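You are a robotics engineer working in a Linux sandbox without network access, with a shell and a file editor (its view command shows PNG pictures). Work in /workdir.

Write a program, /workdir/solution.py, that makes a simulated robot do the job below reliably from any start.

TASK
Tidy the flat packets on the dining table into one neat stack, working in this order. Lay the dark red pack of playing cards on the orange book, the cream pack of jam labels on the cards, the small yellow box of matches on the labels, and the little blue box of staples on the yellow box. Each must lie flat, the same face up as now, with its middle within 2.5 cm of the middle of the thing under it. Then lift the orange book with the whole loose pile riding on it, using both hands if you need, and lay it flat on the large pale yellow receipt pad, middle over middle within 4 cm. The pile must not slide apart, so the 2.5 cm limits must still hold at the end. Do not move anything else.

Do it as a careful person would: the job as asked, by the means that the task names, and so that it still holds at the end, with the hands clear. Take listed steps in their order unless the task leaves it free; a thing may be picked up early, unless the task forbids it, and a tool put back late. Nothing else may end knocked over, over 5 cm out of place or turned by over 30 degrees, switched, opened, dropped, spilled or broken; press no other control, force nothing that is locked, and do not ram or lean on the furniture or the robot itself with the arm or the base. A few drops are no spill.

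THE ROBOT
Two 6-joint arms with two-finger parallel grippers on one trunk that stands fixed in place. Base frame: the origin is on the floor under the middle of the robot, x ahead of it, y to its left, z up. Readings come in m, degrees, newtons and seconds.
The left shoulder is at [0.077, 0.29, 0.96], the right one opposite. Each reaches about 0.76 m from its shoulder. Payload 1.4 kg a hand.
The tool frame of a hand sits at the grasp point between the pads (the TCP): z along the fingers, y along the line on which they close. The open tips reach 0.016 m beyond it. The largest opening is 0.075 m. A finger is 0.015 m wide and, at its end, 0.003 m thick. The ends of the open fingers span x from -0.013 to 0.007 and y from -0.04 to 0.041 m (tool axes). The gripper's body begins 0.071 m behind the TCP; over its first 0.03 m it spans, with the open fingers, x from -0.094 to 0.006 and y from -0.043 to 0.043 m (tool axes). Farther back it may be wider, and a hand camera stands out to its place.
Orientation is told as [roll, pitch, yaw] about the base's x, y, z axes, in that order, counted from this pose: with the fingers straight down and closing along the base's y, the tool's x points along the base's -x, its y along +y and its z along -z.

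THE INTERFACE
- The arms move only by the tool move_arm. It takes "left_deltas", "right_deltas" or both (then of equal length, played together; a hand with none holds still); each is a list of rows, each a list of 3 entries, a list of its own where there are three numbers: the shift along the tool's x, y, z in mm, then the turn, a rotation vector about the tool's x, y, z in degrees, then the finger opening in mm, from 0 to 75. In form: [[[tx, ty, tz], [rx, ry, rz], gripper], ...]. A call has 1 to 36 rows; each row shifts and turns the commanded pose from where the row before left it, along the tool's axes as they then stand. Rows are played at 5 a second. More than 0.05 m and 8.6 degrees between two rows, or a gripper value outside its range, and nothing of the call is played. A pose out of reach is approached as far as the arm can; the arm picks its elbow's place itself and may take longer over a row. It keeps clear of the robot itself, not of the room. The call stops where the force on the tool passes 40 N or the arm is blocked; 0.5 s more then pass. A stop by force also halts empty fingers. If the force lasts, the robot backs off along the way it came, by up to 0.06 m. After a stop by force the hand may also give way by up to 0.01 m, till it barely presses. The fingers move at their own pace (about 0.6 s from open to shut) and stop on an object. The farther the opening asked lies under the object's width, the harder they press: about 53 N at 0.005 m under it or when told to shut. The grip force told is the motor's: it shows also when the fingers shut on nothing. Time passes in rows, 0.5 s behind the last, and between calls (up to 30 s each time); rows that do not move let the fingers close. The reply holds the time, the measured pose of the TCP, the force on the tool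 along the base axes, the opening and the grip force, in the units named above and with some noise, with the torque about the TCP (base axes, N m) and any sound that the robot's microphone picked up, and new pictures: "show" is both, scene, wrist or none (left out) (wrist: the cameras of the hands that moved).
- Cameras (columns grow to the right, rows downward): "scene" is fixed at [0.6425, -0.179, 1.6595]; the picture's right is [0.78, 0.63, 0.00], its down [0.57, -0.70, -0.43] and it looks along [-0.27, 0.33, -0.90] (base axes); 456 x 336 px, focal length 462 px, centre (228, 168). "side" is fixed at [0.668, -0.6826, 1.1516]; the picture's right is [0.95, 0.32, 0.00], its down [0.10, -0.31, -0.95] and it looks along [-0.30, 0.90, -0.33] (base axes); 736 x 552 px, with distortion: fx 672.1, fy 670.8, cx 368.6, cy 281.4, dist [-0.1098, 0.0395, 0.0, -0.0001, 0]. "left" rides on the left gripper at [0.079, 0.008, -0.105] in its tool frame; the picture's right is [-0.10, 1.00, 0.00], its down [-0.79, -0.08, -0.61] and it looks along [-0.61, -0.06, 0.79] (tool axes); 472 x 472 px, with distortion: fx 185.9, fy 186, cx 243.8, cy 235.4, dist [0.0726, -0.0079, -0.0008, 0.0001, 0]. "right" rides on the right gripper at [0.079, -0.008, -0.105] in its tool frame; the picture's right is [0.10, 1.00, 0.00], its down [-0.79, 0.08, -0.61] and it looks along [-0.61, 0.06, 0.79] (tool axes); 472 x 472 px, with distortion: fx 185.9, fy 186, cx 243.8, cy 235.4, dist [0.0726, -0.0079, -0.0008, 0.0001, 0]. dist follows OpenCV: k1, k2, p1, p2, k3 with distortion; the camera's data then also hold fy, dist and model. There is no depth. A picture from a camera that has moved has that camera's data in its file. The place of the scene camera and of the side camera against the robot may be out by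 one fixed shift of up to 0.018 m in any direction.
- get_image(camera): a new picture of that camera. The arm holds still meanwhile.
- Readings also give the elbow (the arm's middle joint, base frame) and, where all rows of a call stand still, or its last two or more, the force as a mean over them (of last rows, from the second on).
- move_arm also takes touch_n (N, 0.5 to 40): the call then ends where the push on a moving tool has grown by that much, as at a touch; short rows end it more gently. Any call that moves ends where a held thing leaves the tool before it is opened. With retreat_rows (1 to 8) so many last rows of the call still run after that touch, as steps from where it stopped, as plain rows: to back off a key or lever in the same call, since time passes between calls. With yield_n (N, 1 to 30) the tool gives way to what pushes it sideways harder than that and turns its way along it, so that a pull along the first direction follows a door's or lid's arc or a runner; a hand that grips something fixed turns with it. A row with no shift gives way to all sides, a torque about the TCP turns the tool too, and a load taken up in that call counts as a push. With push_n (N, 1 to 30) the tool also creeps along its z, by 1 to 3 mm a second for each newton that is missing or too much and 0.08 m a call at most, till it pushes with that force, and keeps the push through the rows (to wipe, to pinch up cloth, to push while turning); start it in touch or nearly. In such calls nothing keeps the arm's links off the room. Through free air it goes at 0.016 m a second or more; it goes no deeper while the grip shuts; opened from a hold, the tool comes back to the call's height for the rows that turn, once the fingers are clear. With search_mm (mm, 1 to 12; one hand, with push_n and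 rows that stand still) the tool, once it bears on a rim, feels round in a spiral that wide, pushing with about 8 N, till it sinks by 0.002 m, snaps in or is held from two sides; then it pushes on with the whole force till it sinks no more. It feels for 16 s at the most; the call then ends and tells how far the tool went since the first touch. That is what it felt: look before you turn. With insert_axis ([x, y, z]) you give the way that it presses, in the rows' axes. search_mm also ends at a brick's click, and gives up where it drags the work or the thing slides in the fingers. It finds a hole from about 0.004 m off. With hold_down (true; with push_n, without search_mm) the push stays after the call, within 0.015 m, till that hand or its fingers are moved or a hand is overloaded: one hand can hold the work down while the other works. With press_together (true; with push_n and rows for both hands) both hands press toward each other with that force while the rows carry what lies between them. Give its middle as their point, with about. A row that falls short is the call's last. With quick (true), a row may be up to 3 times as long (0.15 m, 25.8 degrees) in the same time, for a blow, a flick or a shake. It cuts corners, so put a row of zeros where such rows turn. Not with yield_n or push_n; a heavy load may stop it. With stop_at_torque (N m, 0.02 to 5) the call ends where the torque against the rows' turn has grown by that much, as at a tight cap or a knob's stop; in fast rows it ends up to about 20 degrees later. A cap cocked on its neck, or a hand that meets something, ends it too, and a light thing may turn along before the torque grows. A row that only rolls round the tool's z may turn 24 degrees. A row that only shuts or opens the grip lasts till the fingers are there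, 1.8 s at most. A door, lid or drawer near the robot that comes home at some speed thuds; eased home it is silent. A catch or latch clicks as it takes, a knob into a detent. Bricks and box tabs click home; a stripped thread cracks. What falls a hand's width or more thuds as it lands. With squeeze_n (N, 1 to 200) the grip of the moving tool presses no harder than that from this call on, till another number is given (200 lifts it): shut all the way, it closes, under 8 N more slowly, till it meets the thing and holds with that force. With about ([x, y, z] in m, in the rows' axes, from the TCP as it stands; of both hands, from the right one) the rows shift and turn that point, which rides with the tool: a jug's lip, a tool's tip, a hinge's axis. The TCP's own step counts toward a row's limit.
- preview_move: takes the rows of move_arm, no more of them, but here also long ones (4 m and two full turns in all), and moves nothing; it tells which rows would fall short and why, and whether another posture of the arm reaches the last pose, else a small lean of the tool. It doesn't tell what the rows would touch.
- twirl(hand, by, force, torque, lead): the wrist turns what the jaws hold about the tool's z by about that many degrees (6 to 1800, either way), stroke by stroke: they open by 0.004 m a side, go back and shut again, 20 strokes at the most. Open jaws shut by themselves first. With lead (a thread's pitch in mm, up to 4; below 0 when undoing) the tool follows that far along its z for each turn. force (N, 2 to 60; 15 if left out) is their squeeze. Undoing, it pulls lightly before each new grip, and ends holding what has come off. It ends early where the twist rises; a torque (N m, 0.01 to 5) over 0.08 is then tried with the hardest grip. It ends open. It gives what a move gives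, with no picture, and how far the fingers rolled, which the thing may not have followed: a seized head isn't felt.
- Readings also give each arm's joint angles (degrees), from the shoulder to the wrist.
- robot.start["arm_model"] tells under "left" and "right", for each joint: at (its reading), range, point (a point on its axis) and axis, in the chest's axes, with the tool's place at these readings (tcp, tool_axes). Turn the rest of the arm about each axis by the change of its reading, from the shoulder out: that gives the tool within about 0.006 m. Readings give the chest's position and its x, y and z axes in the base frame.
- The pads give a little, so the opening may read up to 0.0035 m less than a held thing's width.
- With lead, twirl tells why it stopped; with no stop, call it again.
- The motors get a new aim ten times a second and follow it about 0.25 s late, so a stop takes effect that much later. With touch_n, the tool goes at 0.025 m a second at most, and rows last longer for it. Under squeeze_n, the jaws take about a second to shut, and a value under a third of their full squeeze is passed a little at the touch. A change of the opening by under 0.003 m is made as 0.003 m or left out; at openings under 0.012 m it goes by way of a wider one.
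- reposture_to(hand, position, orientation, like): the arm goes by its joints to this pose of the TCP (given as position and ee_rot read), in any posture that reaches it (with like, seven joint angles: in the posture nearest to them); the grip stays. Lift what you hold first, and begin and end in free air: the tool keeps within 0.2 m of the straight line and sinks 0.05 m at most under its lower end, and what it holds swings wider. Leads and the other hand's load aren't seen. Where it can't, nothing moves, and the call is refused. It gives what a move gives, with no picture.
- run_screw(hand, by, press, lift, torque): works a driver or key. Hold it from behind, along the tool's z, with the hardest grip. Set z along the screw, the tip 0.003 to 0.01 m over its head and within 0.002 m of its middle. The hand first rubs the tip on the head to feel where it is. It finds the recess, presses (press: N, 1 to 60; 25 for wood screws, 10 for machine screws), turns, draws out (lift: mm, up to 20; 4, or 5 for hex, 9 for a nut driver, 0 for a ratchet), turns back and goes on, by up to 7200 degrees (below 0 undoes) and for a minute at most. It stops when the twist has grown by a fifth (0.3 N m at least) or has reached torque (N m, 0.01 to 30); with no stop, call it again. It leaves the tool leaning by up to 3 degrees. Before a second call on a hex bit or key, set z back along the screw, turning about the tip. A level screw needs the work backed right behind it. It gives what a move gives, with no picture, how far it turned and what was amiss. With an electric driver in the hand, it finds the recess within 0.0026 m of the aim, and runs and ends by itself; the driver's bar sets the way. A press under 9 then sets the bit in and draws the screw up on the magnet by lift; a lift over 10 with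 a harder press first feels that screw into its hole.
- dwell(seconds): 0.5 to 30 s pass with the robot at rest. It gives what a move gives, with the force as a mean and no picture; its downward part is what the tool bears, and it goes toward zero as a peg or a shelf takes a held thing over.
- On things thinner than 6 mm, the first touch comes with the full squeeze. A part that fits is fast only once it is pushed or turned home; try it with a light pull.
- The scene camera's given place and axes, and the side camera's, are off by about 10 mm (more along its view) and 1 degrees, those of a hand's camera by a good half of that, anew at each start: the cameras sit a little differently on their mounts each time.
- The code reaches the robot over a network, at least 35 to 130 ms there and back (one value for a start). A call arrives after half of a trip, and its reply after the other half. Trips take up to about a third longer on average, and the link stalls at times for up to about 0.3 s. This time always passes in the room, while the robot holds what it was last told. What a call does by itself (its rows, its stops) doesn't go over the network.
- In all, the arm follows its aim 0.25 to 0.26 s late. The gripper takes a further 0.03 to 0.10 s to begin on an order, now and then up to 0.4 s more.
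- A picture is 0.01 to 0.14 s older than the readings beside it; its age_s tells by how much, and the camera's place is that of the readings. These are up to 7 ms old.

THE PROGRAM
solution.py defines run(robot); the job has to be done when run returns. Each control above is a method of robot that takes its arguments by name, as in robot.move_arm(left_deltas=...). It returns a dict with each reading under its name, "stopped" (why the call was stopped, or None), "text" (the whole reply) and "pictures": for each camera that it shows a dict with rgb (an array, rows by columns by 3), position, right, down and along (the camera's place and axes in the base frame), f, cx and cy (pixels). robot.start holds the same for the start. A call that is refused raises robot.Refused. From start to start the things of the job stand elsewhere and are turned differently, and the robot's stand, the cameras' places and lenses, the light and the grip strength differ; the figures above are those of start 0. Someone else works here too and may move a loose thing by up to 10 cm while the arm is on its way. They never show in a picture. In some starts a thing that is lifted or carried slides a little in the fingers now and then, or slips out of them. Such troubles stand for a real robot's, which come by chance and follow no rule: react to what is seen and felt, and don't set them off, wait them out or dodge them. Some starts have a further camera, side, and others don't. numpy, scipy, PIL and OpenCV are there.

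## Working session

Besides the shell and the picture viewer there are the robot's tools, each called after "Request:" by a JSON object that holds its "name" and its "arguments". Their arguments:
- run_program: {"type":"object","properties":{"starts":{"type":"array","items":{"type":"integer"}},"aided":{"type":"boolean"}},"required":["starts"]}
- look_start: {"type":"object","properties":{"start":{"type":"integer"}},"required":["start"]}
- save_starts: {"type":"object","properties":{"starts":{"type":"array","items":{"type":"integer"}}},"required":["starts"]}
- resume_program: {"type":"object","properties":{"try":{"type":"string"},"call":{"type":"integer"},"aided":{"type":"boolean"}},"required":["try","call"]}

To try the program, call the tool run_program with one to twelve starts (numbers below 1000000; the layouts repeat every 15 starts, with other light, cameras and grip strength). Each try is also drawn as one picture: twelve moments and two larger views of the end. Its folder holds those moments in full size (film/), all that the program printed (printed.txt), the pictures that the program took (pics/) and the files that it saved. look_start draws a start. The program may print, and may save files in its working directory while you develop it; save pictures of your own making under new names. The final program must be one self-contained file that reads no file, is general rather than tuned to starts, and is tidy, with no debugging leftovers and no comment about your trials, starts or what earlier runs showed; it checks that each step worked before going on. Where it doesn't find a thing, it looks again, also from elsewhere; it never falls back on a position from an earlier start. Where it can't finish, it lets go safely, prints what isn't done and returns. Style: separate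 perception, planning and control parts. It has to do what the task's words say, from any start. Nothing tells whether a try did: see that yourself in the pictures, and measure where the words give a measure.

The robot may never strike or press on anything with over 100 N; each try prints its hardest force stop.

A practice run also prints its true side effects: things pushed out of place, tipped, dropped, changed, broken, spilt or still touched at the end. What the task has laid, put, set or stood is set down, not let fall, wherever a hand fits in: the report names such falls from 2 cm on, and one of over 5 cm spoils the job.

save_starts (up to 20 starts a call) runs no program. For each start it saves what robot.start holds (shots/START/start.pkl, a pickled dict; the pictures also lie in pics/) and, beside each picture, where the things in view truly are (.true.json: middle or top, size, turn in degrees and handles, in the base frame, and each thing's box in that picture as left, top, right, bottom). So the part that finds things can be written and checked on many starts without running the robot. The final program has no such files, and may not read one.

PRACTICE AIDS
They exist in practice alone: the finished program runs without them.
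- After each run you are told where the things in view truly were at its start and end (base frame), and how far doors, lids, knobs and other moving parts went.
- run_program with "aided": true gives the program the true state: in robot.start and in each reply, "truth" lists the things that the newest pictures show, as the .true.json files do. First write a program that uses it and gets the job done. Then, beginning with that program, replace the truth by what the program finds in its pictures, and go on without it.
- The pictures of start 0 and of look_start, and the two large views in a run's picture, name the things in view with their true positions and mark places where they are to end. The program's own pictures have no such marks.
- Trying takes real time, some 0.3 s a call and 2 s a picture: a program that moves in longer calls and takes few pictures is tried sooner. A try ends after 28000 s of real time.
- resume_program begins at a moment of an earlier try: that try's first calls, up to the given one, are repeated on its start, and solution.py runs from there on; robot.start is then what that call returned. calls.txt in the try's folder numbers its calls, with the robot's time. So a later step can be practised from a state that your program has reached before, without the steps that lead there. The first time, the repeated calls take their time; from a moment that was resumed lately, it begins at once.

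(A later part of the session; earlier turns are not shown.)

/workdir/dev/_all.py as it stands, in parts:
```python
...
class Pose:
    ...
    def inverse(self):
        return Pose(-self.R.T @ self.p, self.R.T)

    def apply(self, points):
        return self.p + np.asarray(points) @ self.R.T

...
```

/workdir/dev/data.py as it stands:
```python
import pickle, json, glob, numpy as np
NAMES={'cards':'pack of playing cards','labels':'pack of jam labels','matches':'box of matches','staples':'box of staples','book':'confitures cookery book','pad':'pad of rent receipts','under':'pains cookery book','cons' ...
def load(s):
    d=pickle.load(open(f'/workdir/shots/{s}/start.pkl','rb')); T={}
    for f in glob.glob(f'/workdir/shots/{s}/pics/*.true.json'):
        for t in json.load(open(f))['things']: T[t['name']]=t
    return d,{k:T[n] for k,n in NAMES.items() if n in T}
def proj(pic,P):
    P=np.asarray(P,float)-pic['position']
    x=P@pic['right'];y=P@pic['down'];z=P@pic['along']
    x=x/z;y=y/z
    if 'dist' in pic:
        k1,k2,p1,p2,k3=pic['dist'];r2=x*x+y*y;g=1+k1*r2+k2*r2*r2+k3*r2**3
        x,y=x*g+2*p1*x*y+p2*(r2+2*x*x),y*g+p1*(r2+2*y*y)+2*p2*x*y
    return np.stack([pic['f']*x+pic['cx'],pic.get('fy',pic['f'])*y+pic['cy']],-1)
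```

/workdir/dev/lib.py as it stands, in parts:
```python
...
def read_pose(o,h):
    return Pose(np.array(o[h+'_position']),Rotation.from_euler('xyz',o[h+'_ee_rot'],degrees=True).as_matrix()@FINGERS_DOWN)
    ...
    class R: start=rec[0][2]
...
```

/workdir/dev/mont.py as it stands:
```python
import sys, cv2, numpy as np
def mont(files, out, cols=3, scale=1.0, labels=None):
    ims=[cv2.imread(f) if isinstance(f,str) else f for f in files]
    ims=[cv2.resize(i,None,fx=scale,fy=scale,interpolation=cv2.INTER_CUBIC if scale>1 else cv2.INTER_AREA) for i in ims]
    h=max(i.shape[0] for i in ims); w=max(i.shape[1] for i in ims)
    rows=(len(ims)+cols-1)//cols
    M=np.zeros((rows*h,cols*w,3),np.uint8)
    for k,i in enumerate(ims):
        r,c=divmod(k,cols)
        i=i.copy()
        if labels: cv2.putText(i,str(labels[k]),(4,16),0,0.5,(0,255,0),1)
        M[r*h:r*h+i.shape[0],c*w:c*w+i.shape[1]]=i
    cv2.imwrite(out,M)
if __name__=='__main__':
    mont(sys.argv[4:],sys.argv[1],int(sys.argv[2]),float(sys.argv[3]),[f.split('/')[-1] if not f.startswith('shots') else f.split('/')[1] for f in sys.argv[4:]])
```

View /workdir/dev/m.png

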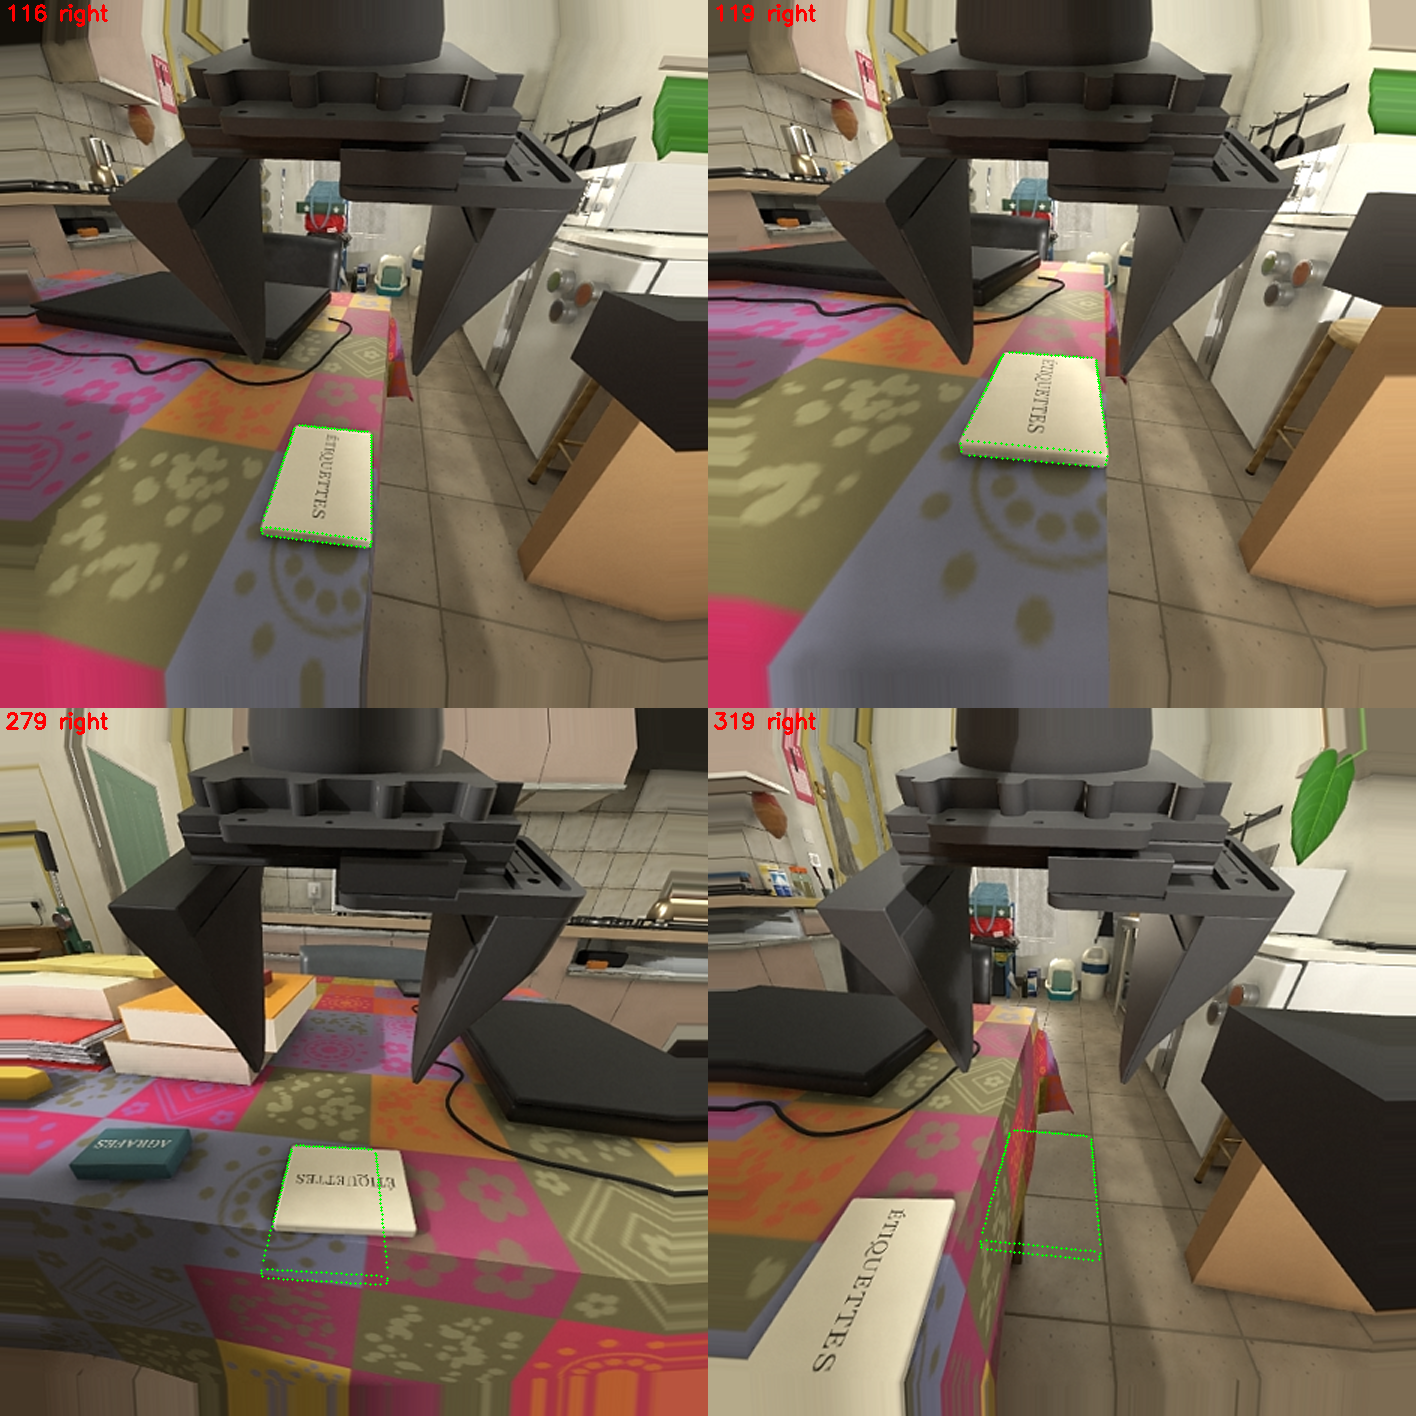

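```bash
cd /workdir/dev && cat > bk2.py <<'E'
from lib import *
for r in sys.argv[1:]:
    rec=pickle.load(open(f'../runs/{r}/rec.pkl','rb')); print('==',r)
    on=False;base=None;lastl=0
    for i,(n,k,o) in enumerate(rec[1:-1],1):
        tool=read_pose(o,'right')
        rows=k.get('right_deltas')
        if rows: on=rows[-1][2]==0 and abs(tool.R[2,2])<0.3
        if not on: base=None; continue
        T={t['name']:t for t in o.get('truth') or []}
        b=T.get('confitures cookery book'); c=T.get('pack of playing cards') or T.get('box of staples')
        if b is None: continue
        rel=tool.inverse().apply(b['centre'])
        if base is None: base=rel
        if rows: print(i,f"{o['time_s']:.1f}",'rel',(1000*(rel-base)).round(0),'c',b['centre'],'tilt',c and c['tilt'],'op',o['right_opening'],o['left_opening'],'gf',o['right_grip_force'],'F',o['right_ft_force'],'M',o['right_moment'], 'LF',o['left_ft_force'][2])
E
OMP_NUM_THREADS=1 python3 bk2.py 013_start4 013_start51 013_start54 013_start12 | cut -c1-200
```

```text
== 013_start4
211 313.2 rel [0. 0. 0.] c [0.57, -0.09, 0.808] tilt 0 op 0.0361 0.058 gf 59.0 F [-3.0, -0.8, 1.8] M [0.67, -0.05, -0.09] LF 2.7
212 313.9 rel [0. 0. 0.] c [0.57, -0.09, 0.808] tilt 0 op 0.0361 0.058 gf 58.9 F [-2.0, -0.7, 1.4] M [0.62, -0.07, -0.11] LF 2.6
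213 316.6 rel [ 0. -6.  0.] c [0.571, -0.089, 0.811] tilt 2 op 0.0359 0.058 gf 59.4 F [3.4, -0.5, -12.1] M [-0.28, 0.63, 0.01] LF 1.2
214 317.6 rel [-0. -5.  0.] c [0.572, -0.089, 0.819] tilt 1 op 0.0359 0.058 gf 59.1 F [-3.3, 0.4, -6.2] M [-0.6, 0.64, -0.05] LF 1.7
216 319.9 rel [ 0. -6. -0.] c [0.575, -0.088, 0.834] tilt 1 op 0.0357 0.058 gf 58.4 F [2.5, -0.1, -13.8] M [-0.59, 0.48, -0.09] LF 1.7
217 321.3 rel [ 1. -6. -0.] c [0.58, -0.088, 0.856] tilt 1 op 0.0357 0.058 gf 58.9 F [5.2, 0.1, -15.1] M [-0.55, 0.58, -0.13] LF 2.2
219 324.2 rel [ 1. -6. -0.] c [0.587, -0.087, 0.893] tilt 0 op 0.0357 0.058 gf 59.1 F [5.1, -0.4, -12.8] M [-0.59, 0.51, -0.07] LF 1.8
227 334.0 rel [ 0. -4. -0.] c [0.587, -0.087, 0.895] tilt 0 op 0.0357 0.0359 gf 59.4 F [1.2, -0.3, -4.1] M [-0.06, 0.35, 0.0] LF -7.6
228 334.8 rel [ 0. -4. -0.] c [0.587, -0.087, 0.895] tilt 0 op 0.0357 0.0359 gf 58.7 F [0.7, -0.4, -4.9] M [-0.05, 0.27, -0.04] LF -5.1
229 336.8 rel [ 1. -5. -0.] c [0.591, -0.058, 0.896] tilt 0 op 0.0357 0.0359 gf 59.4 F [-0.4, -1.6, -5.0] M [-0.09, 0.19, 0.0] LF -5.0
230 338.8 rel [ 1. -6. -1.] c [0.595, -0.021, 0.896] tilt 0 op 0.0357 0.0359 gf 58.7 F [-5.0, -2.7, -2.5] M [0.08, 0.16, -0.02] LF -9.2
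231 340.6 rel [ 0. -8. -1.] c [0.6, 0.015, 0.896] tilt 0 op 0.0357 0.0359 gf 58.7 F [-6.0, -2.9, -0.5] M [-0.21, 0.29, -0.06] LF -2.6
232 342.4 rel [-0. -9. -1.] c [0.606, 0.047, 0.896] tilt 0 op 0.0357 0.0359 gf 58.5 F [-5.8, -2.5, -1.0] M [0.07, 0.09, -0.01] LF -3.2
233 344.1 rel [  0. -10.  -0.] c [0.611, 0.082, 0.893] tilt 1 op 0.0357 0.0359 gf 59.2 F [-5.1, -2.0, -2.2] M [0.19, 0.2, -0.03] LF -2.3
234 345.9 rel [ -1. -11.  -2.] c [0.615, 0.114, 0.889] tilt 1 op 0.0357 0.0359 gf 59.0 F [-5.2, -3.3, -1.1] M [0.03, 0.17, -0.04] LF -2.5
236 347.7 rel [ -0. -11.  -1.] c [0.615, 0.115, 0.889] tilt 1 op 0.0357 0.0359 gf 58.9 F [-4.9, -3.3, -2.1] M [0.1, 0.18, -0.01] LF -0.8
237 349.4 rel [ -1. -12.  -1.] c [0.618, 0.125, 0.874] tilt 1 op 0.0357 0.0359 gf 59.0 F [-5.0, -3.9, -1.7] M [0.26, 0.22, -0.01] LF -0.6
238 350.4 rel [ -1. -12.  -1.] c [0.618, 0.126, 0.865] tilt 2 op 0.0357 0.0359 gf 58.5 F [-4.3, -3.3, -1.5] M [0.28, 0.29, 0.0] LF 0.3
239 351.4 rel [ -1. -12.  -1.] c [0.618, 0.126, 0.856] tilt 2 op 0.0357 0.0359 gf 58.9 F [-3.2, -1.9, -1.7] M [0.26, 0.39, 0.04] LF -0.2
240 352.1 rel [ -1. -11.  -1.] c [0.619, 0.126, 0.855] tilt 1 op 0.0357 0.0359 gf 58.4 F [-3.7, -2.7, -1.0] M [0.43, 0.25, -0.03] LF 3.2
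241 353.1 rel [ -1. -11.  -1.] c [0.62, 0.127, 0.854] tilt 0 op 0.0357 0.0359 gf 58.7 F [-6.6, -3.7, -0.5] M [0.33, 0.21, -0.08] LF 2.9
242 355.9 rel [  1. -10.  -0.] c [0.62, 0.127, 0.853] tilt 0 op 0.0357 0.0359 gf 58.7 F [3.2, 1.3, -2.1] M [0.37, -0.03, 0.06] LF 0.8
243 356.8 rel [  2. -10.   0.] c [0.62, 0.127, 0.853] tilt 0 op 0.0357 0.0359 gf 59.4 F [3.2, 1.6, -1.8] M [0.32, 0.02, 0.01] LF 0.3
== 013_start51
223 359.3 rel [0. 0. 0.] c [0.57, -0.09, 0.809] tilt 1 op 0.036 0.0572 gf 58.8 F [-4.0, -1.7, 3.0] M [0.66, -0.14, -0.2] LF 0.9
224 360.1 rel [0. 0. 0.] c [0.57, -0.09, 0.809] tilt 1 op 0.036 0.0572 gf 59.1 F [-4.2, -2.4, 3.3] M [0.59, -0.14, -0.21] LF 2.0
225 362.7 rel [ 0. -5.  0.] c [0.57, -0.088, 0.811] tilt 1 op 0.0358 0.0572 gf 58.0 F [-1.6, -0.3, -6.7] M [-0.61, 0.59, -0.11] LF 1.9
226 363.9 rel [ 0. -6.  1.] c [0.572, -0.088, 0.815] tilt 1 op 0.0358 0.0572 gf 57.7 F [0.4, 0.9, -12.4] M [-0.56, 0.53, -0.04] LF 1.3
227 364.9 rel [ 1. -6.  3.] c [0.572, -0.087, 0.826] tilt 1 op 0.0358 0.0572 gf 58.0 F [-0.6, 0.2, -12.2] M [-0.58, 0.49, -0.13] LF 1.3
229 367.7 rel [ 3. -6.  3.] c [0.574, -0.087, 0.862] tilt 1 op 0.0358 0.0572 gf 58.4 F [1.8, 0.2, -14.2] M [-0.59, 0.43, -0.04] LF 1.7
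230 368.7 rel [ 2. -5.  3.] c [0.576, -0.089, 0.86] tilt 0 op 0.0358 0.0572 gf 58.0 F [3.6, 0.1, -14.3] M [-0.58, 0.47, 0.03] LF 2.1
232 371.5 rel [ 2. -6.  2.] c [0.584, -0.092, 0.895] tilt 1 op 0.0358 0.0572 gf 57.6 F [7.4, -0.2, -16.7] M [-0.56, 0.48, 0.01] LF 1.7
240 382.0 rel [ 2. -4.  3.] c [0.585, -0.092, 0.896] tilt 1 op 0.0358 0.0358 gf 58.0 F [1.7, 0.6, -4.6] M [0.24, 0.16, 0.07] LF -4.8
241 382.8 rel [ 2. -4.  3.] c [0.585, -0.092, 0.896] tilt 1 op 0.0358 0.0358 gf 57.8 F [3.4, 0.3, -6.2] M [0.13, 0.15, 0.1] LF -4.8
242 385.0 rel [ 0. -5.  0.] c [0.59, -0.062, 0.896] tilt 2 op 0.0358 0.0358 gf 57.9 F [-5.0, -1.1, -1.0] M [-0.34, 0.24, 0.19] LF -5.1
243 387.0 rel [ 1. -5. -0.] c [0.597, -0.022, 0.897] tilt 2 op 0.0358 0.0358 gf 57.9 F [-6.9, -1.6, -0.3] M [-0.39, 0.11, 0.12] LF -2.4
244 389.0 rel [ 0. -7. -0.] c [0.603, 0.014, 0.895] tilt 2 op 0.0358 0.0358 gf 58.0 F [-7.0, -1.9, -1.0] M [-0.47, 0.04, 0.18] LF -3.3
245 391.1 rel [-0. -8. -0.] c [0.611, 0.052, 0.892] tilt 2 op 0.0358 0.0358 gf 57.7 F [-3.1, -1.9, -4.0] M [-0.58, 0.05, 0.09] LF 1.7
246 393.1 rel [-1. -9. -1.] c [0.617, 0.087, 0.89] tilt 1 op 0.0358 0.0358 gf 58.2 F [-3.3, -2.6, -1.6] M [-0.33, 0.2, 0.17] LF -2.9
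247 395.1 rel [ -1. -10.   0.] c [0.625, 0.125, 0.887] tilt 2 op 0.0358 0.0358 gf 58.4 F [-5.7, -2.7, -2.4] M [-0.19, 0.06, 0.12] LF -1.3
249 396.9 rel [ -1. -10.   0.] c [0.625, 0.125, 0.887] tilt 2 op 0.0358 0.0358 gf 58.2 F [-5.0, -3.0, -3.3] M [-0.18, 0.02, 0.13] LF -0.6
250 398.7 rel [ -1. -10.   0.] c [0.617, 0.121, 0.874] tilt 1 op 0.0358 0.0358 gf 57.7 F [1.5, -0.4, -2.6] M [-0.22, 0.25, -0.01] LF 0.4
251 399.6 rel [ -0. -10.   0.] c [0.613, 0.12, 0.867] tilt 2 op 0.0358 0.0358 gf 57.6 F [2.2, 1.2, -3.6] M [-0.12, 0.19, 0.04] LF -3.9
252 400.6 rel [ 0. -9.  1.] c [0.613, 0.12, 0.866] tilt 1 op 0.0358 0.0358 gf 57.8 F [-3.8, -0.3, -0.4] M [-0.34, 0.22, 0.0] LF -0.5
253 401.6 rel [  0. -10.   1.] c [0.612, 0.12, 0.855] tilt 1 op 0.0358 0.0358 gf 57.5 F [-4.9, -1.6, -0.5] M [-0.35, 0.22, 0.02] LF -0.1
254 402.4 rel [ -1. -10.   1.] c [0.614, 0.12, 0.854] tilt 0 op 0.0358 0.0358 gf 58.2 F [-7.1, -2.4, 0.8] M [-0.31, 0.15, 0.03] LF 0.9
255 403.2 rel [-0. -9.  0.] c [0.614, 0.12, 0.854] tilt 0 op 0.0358 0.0358 gf 58.0 F [-5.6, -1.5, 0.3] M [-0.42, 0.12, -0.01] LF 1.1
256 406.2 rel [-0. -8.  1.] c [0.615, 0.12, 0.853] tilt 0 op 0.0358 0.0358 gf 58.1 F [5.8, 2.4, -5.5] M [0.22, -0.04, -0.06] LF -0.5
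257 407.0 rel [-0. -8.  1.] c [0.615, 0.12, 0.853] tilt 0 op 0.0358 0.0358 gf 58.3 F [1.5, 0.7, -0.9] M [0.18, 0.04, -0.03] LF -0.1
== 013_start54
305 468.2 rel [0. 0. 0.] c [0.57, -0.09, 0.808] tilt 0 op 0.0362 0.057 gf 56.6 F [-2.1, -1.1, 2.5] M [0.59, -0.1, -0.12] LF 1.7
306 468.9 rel [0. 0. 0.] c [0.57, -0.09, 0.808] tilt 0 op 0.0362 0.057 gf 57.2 F [-1.9, -2.4, 1.2] M [0.55, -0.13, -0.13] LF 1.8
307 471.5 rel [-0. -4.  1.] c [0.572, -0.088, 0.81] tilt 2 op 0.0359 0.057 gf 56.1 F [-0.3, -0.7, -11.4] M [-0.54, 0.58, 0.06] LF 1.0
308 473.2 rel [  1. -11.   6.] c [0.573, -0.082, 0.829] tilt 6 op 0.0375 0.057 gf 57.1 F [1.4, 0.2, -9.3] M [-0.63, 0.4, -0.01] LF 0.9
309 474.4 rel [  1. -10.   6.] c [0.567, -0.082, 0.819] tilt 6 op 0.0373 0.057 gf 57.3 F [-3.8, -0.2, -5.3] M [-0.56, 0.54, 0.05] LF 1.8
311 476.7 rel [  4. -11.   7.] c [0.569, -0.082, 0.828] tilt 6 op 0.0373 0.057 gf 57.3 F [1.1, -0.9, -12.0] M [-0.73, 0.53, 0.06] LF 2.1
312 478.6 rel [  5. -12.   8.] c [0.574, -0.083, 0.854] tilt 4 op 0.0373 0.057 gf 56.6 F [4.5, -0.1, -12.8] M [-0.65, 0.53, 0.08] LF 1.5
313 479.6 rel [  5. -11.   8.] c [0.574, -0.086, 0.858] tilt 4 op 0.0373 0.057 gf 56.2 F [4.1, 0.5, -13.0] M [-0.66, 0.56, 0.09] LF 1.0
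314 480.6 rel [  5. -11.   7.] c [0.573, -0.086, 0.858] tilt 4 op 0.0373 0.057 gf 57.4 F [4.3, -0.6, -13.9] M [-0.66, 0.66, 0.09] LF 0.8
316 485.1 rel [  5. -13.   7.] c [0.589, -0.086, 0.903] tilt 9 op 0.0373 0.057 gf 57.0 F [-6.6, 2.7, -4.3] M [-0.69, 0.54, -0.09] LF 0.7
317 488.6 rel [ 4. -9.  7.] c [0.591, -0.092, 0.881] tilt 6 op 0.0373 0.057 gf 56.7 F [4.9, -1.0, -12.6] M [-0.64, 0.57, 0.15] LF 1.5
318 490.8 rel [  5. -13.   7.] c [0.578, -0.084, 0.898] tilt 9 op 0.0373 0.057 gf 56.9 F [-2.3, 0.3, -6.8] M [-0.67, 0.47, 0.01] LF 1.2
329 507.2 rel [10. -8.  9.] c [0.58, -0.084, 0.891] tilt 6 op 0.0362 0.0359 gf 57.2 F [-0.9, 1.0, -5.6] M [-1.19, 0.07, -0.31] LF -5.9
330 507.9 rel [10. -8.  9.] c [0.58, -0.084, 0.891] tilt 6 op 0.0362 0.0359 gf 57.3 F [-1.8, 0.8, -3.9] M [-1.23, 0.1, -0.33] LF -5.3
331 510.5 rel [10. -6.  8.] c [0.58, -0.055, 0.892] tilt 4 op 0.0362 0.0359 gf 57.3 F [0.3, -2.0, -3.0] M [-0.37, 0.98, 0.57] LF -4.2
332 512.5 rel [11. -5.  8.] c [0.588, -0.02, 0.898] tilt 3 op 0.0362 0.0359 gf 56.9 F [-5.3, -2.1, 0.1] M [-1.17, 0.91, 0.35] LF -1.7
333 514.6 rel [10. -5.  7.] c [0.593, 0.015, 0.893] tilt 3 op 0.0362 0.0359 gf 57.1 F [-3.7, -1.2, 2.7] M [-1.38, 0.96, 0.3] LF -3.8
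334 516.5 rel [10. -6.  7.] c [0.596, 0.048, 0.885] tilt 2 op 0.0365 0.0362 gf 57.2 F [-2.0, -2.6, -2.8] M [-1.48, 0.79, 0.24] LF -3.1
335 518.3 rel [ 9. -6.  7.] c [0.603, 0.082, 0.891] tilt 0 op 0.0365 0.0362 gf 57.2 F [-1.3, -2.3, -3.2] M [-1.31, 0.83, 0.24] LF -5.8
336 520.0 rel [ 8. -5.  7.] c [0.608, 0.117, 0.895] tilt 1 op 0.0365 0.0362 gf 57.3 F [-3.7, -2.0, 0.1] M [-1.17, 0.77, 0.07] LF -4.7
338 521.8 rel [ 8. -5.  7.] c [0.608, 0.117, 0.895] tilt 1 op 0.0365 0.0362 gf 56.9 F [-3.7, -2.2, -0.5] M [-1.17, 0.77, 0.12] LF -4.8
339 523.6 rel [ 9. -5.  6.] c [0.62, 0.12, 0.88] tilt 1 op 0.0365 0.0362 gf 57.3 F [-2.6, -2.4, 1.6] M [-1.07, 0.83, 0.19] LF 1.5
340 524.4 rel [ 9. -5.  6.] c [0.62, 0.12, 0.873] tilt 1 op 0.0365 0.0362 gf 57.3 F [-3.2, -2.4, 0.9] M [-1.03, 0.92, 0.1] LF 0.3
341 525.4 rel [ 8. -6.  6.] c [0.62, 0.12, 0.863] tilt 1 op 0.0365 0.0362 gf 57.1 F [-0.4, -1.7, 0.4] M [-1.13, 1.03, 0.13] LF 0.2
342 526.3 rel [ 9. -5.  7.] c [0.621, 0.121, 0.856] tilt 1 op 0.0365 0.0362 gf 57.2 F [-10.0, -4.6, 6.8] M [-1.31, 1.04, -0.01] LF -0.1
343 527.1 rel [ 9. -4.  7.] c [0.622, 0.122, 0.855] tilt 1 op 0.0365 0.0362 gf 57.2 F [-2.6, -1.9, 2.6] M [-1.13, 0.96, 0.09] LF -0.1
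344 527.9 rel [ 9. -4.  6.] c [0.621, 0.121, 0.855] tilt 1 op 0.0365 0.0362 gf 56.7 F [-4.1, -3.1, 2.1] M [-1.03, 0.9, 0.09] LF 0.3
345 531.2 rel [ 8. -3.  7.] c [0.622, 0.122, 0.854] tilt 1 op 0.0365 0.0362 gf 56.9 F [-6.3, -2.8, 3.9] M [-0.32, 0.04, 0.0] LF 1.2
346 532.0 rel [ 7. -3.  7.] c [0.622, 0.122, 0.854] tilt 1 op 0.0365 0.0362 gf 56.9 F [-3.9, -1.3, 1.8] M [-0.07, -0.07, -0.07] LF 3.5
== 013_start12
229 346.7 rel [0. 0. 0.] c [0.57, -0.09, 0.809] tilt 0 op 0.036 0.0581 gf 60.4 F [-2.9, -0.9, 1.2] M [0.62, -0.06, -0.09] LF 1.3
230 347.5 rel [0. 0. 0.] c [0.57, -0.09, 0.809] tilt 0 op 0.036 0.0581 gf 60.1 F [-2.4, 0.0, 1.7] M [0.62, -0.1, -0.11] LF 1.6
231 350.1 rel [ 1. -5.  0.] c [0.571, -0.089, 0.813] tilt 2 op 0.036 0.0581 gf 59.3 F [2.1, -0.7, -11.8] M [-0.44, 0.53, -0.04] LF 1.2
232 351.3 rel [ 1. -5.  0.] c [0.571, -0.089, 0.824] tilt 1 op 0.036 0.0581 gf 58.6 F [3.8, -0.9, -12.0] M [-0.58, 0.54, -0.02] LF 1.6
234 354.3 rel [ 1. -5.  1.] c [0.577, -0.089, 0.848] tilt 1 op 0.036 0.0581 gf 59.1 F [1.7, 0.9, -13.6] M [-0.63, 0.48, -0.07] LF 1.7
235 355.3 rel [ 1. -5.  1.] c [0.581, -0.089, 0.857] tilt 1 op 0.036 0.0581 gf 58.9 F [0.0, -0.1, -13.4] M [-0.58, 0.41, -0.08] LF 1.8
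237 358.4 rel [ 0. -5.  0.] c [0.583, -0.088, 0.904] tilt 2 op 0.036 0.0581 gf 59.4 F [4.1, -2.0, -10.3] M [-0.56, 0.56, 0.04] LF 1.1
238 359.6 rel [ 1. -5.  0.] c [0.583, -0.087, 0.898] tilt 2 op 0.036 0.0581 gf 58.7 F [5.8, -0.6, -12.4] M [-0.53, 0.59, 0.06] LF 1.9
247 370.9 rel [ 1. -4.  1.] c [0.582, -0.087, 0.899] tilt 3 op 0.0358 0.0358 gf 59.6 F [0.2, -1.0, -3.0] M [-0.09, 0.17, 0.13] LF -5.8
248 371.8 rel [ 1. -4.  1.] c [0.582, -0.087, 0.899] tilt 3 op 0.0358 0.0358 gf 58.6 F [0.4, -1.8, -4.4] M [0.01, 0.17, 0.12] LF -5.6
249 374.1 rel [ 1. -4. -0.] c [0.588, -0.056, 0.898] tilt 2 op 0.0358 0.0358 gf 58.6 F [-3.9, -1.8, -2.7] M [0.06, 0.12, 0.12] LF -5.2
250 376.2 rel [ 1. -5. -1.] c [0.594, -0.018, 0.897] tilt 2 op 0.0358 0.0358 gf 58.8 F [-3.2, -2.7, -3.9] M [-0.1, 0.03, 0.21] LF -4.0
251 378.4 rel [ 2. -5. -1.] c [0.6, 0.019, 0.898] tilt 2 op 0.0358 0.0358 gf 59.6 F [-3.1, -2.6, -3.5] M [-0.35, 0.15, 0.14] LF -4.1
252 380.3 rel [ 2. -6. -1.] c [0.606, 0.053, 0.894] tilt 2 op 0.0358 0.0358 gf 58.7 F [-9.4, -4.1, -0.5] M [-0.28, -0.03, 0.15] LF -0.9
253 382.3 rel [ 1. -6. -1.] c [0.615, 0.088, 0.896] tilt 2 op 0.0358 0.0358 gf 59.2 F [-8.5, -4.8, -1.7] M [-0.22, -0.14, 0.16] LF -4.1
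254 384.3 rel [ 1. -8. -1.] c [0.62, 0.125, 0.89] tilt 1 op 0.0358 0.0358 gf 59.5 F [-6.4, -4.0, -1.6] M [-0.17, 0.0, 0.13] LF -1.0
256 386.1 rel [ 0. -8. -0.] c [0.621, 0.125, 0.89] tilt 1 op 0.0358 0.0358 gf 59.2 F [-5.3, -3.4, -2.9] M [-0.22, 0.01, 0.1] LF -2.0
257 387.9 rel [ 2. -8. -0.] c [0.617, 0.128, 0.869] tilt 1 op 0.0358 0.0358 gf 59.2 F [-4.7, -4.6, -0.4] M [-0.26, 0.21, 0.17] LF 0.2
258 388.9 rel [ 1. -7. -1.] c [0.618, 0.128, 0.865] tilt 1 op 0.0358 0.0358 gf 59.2 F [-11.3, -5.2, 1.8] M [-0.68, 0.06, -0.04] LF -0.1
259 389.9 rel [ 1. -7. -1.] c [0.62, 0.129, 0.866] tilt 1 op 0.0358 0.0358 gf 59.2 F [-5.0, -3.0, 0.2] M [-0.71, 0.11, 0.06] LF 0.0
260 390.9 rel [ 1. -6. -0.] c [0.622, 0.13, 0.866] tilt 3 op 0.0358 0.0358 gf 59.3 F [-7.8, -5.1, 2.9] M [-1.18, 0.08, -0.11] LF 3.2
261 391.9 rel [ 2. -6. -1.] c [0.623, 0.13, 0.867] tilt 5 op 0.0358 0.0358 gf 59.3 F [-8.4, -3.8, 2.2] M [-1.53, 0.02, -0.22] LF 6.9
262 393.1 rel [ 2. -7. -1.] c [0.61, 0.128, 0.854] tilt 1 op 0.036 0.036 gf 59.3 F [9.1, 2.4, -8.1] M [-0.74, 0.03, 0.16] LF -0.7
263 394.3 rel [ 1. -8. -1.] c [0.606, 0.128, 0.857] tilt 2 op 0.0358 0.0358 gf 59.2 F [6.6, 1.3, -10.0] M [0.08, -0.05, 0.14] LF -4.9
264 395.3 rel [ 1. -7.  0.] c [0.608, 0.129, 0.857] tilt 2 op 0.0358 0.0358 gf 58.9 F [-5.2, -4.5, -0.9] M [-0.15, 0.02, 0.15] LF 0.4
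265 396.5 rel [ 1. -7. -1.] c [0.61, 0.129, 0.856] tilt 2 op 0.0358 0.0358 gf 59.0 F [-7.9, -4.7, 0.6] M [-0.01, -0.02, 0.07] LF 0.7
266 399.2 rel [ 1. -6.  0.] c [0.61, 0.129, 0.855] tilt 1 op 0.0358 0.0358 gf 58.9 F [2.8, 0.3, -2.6] M [0.86, -0.01, 0.04] LF -0.5
267 400.1 rel [ 2. -6.  0.] c [0.609, 0.129, 0.855] tilt 1 op 0.0358 0.0358 gf 59.0 F [6.1, 2.5, -3.8] M [0.58, 0.01, 0.21] LF -0.6
```

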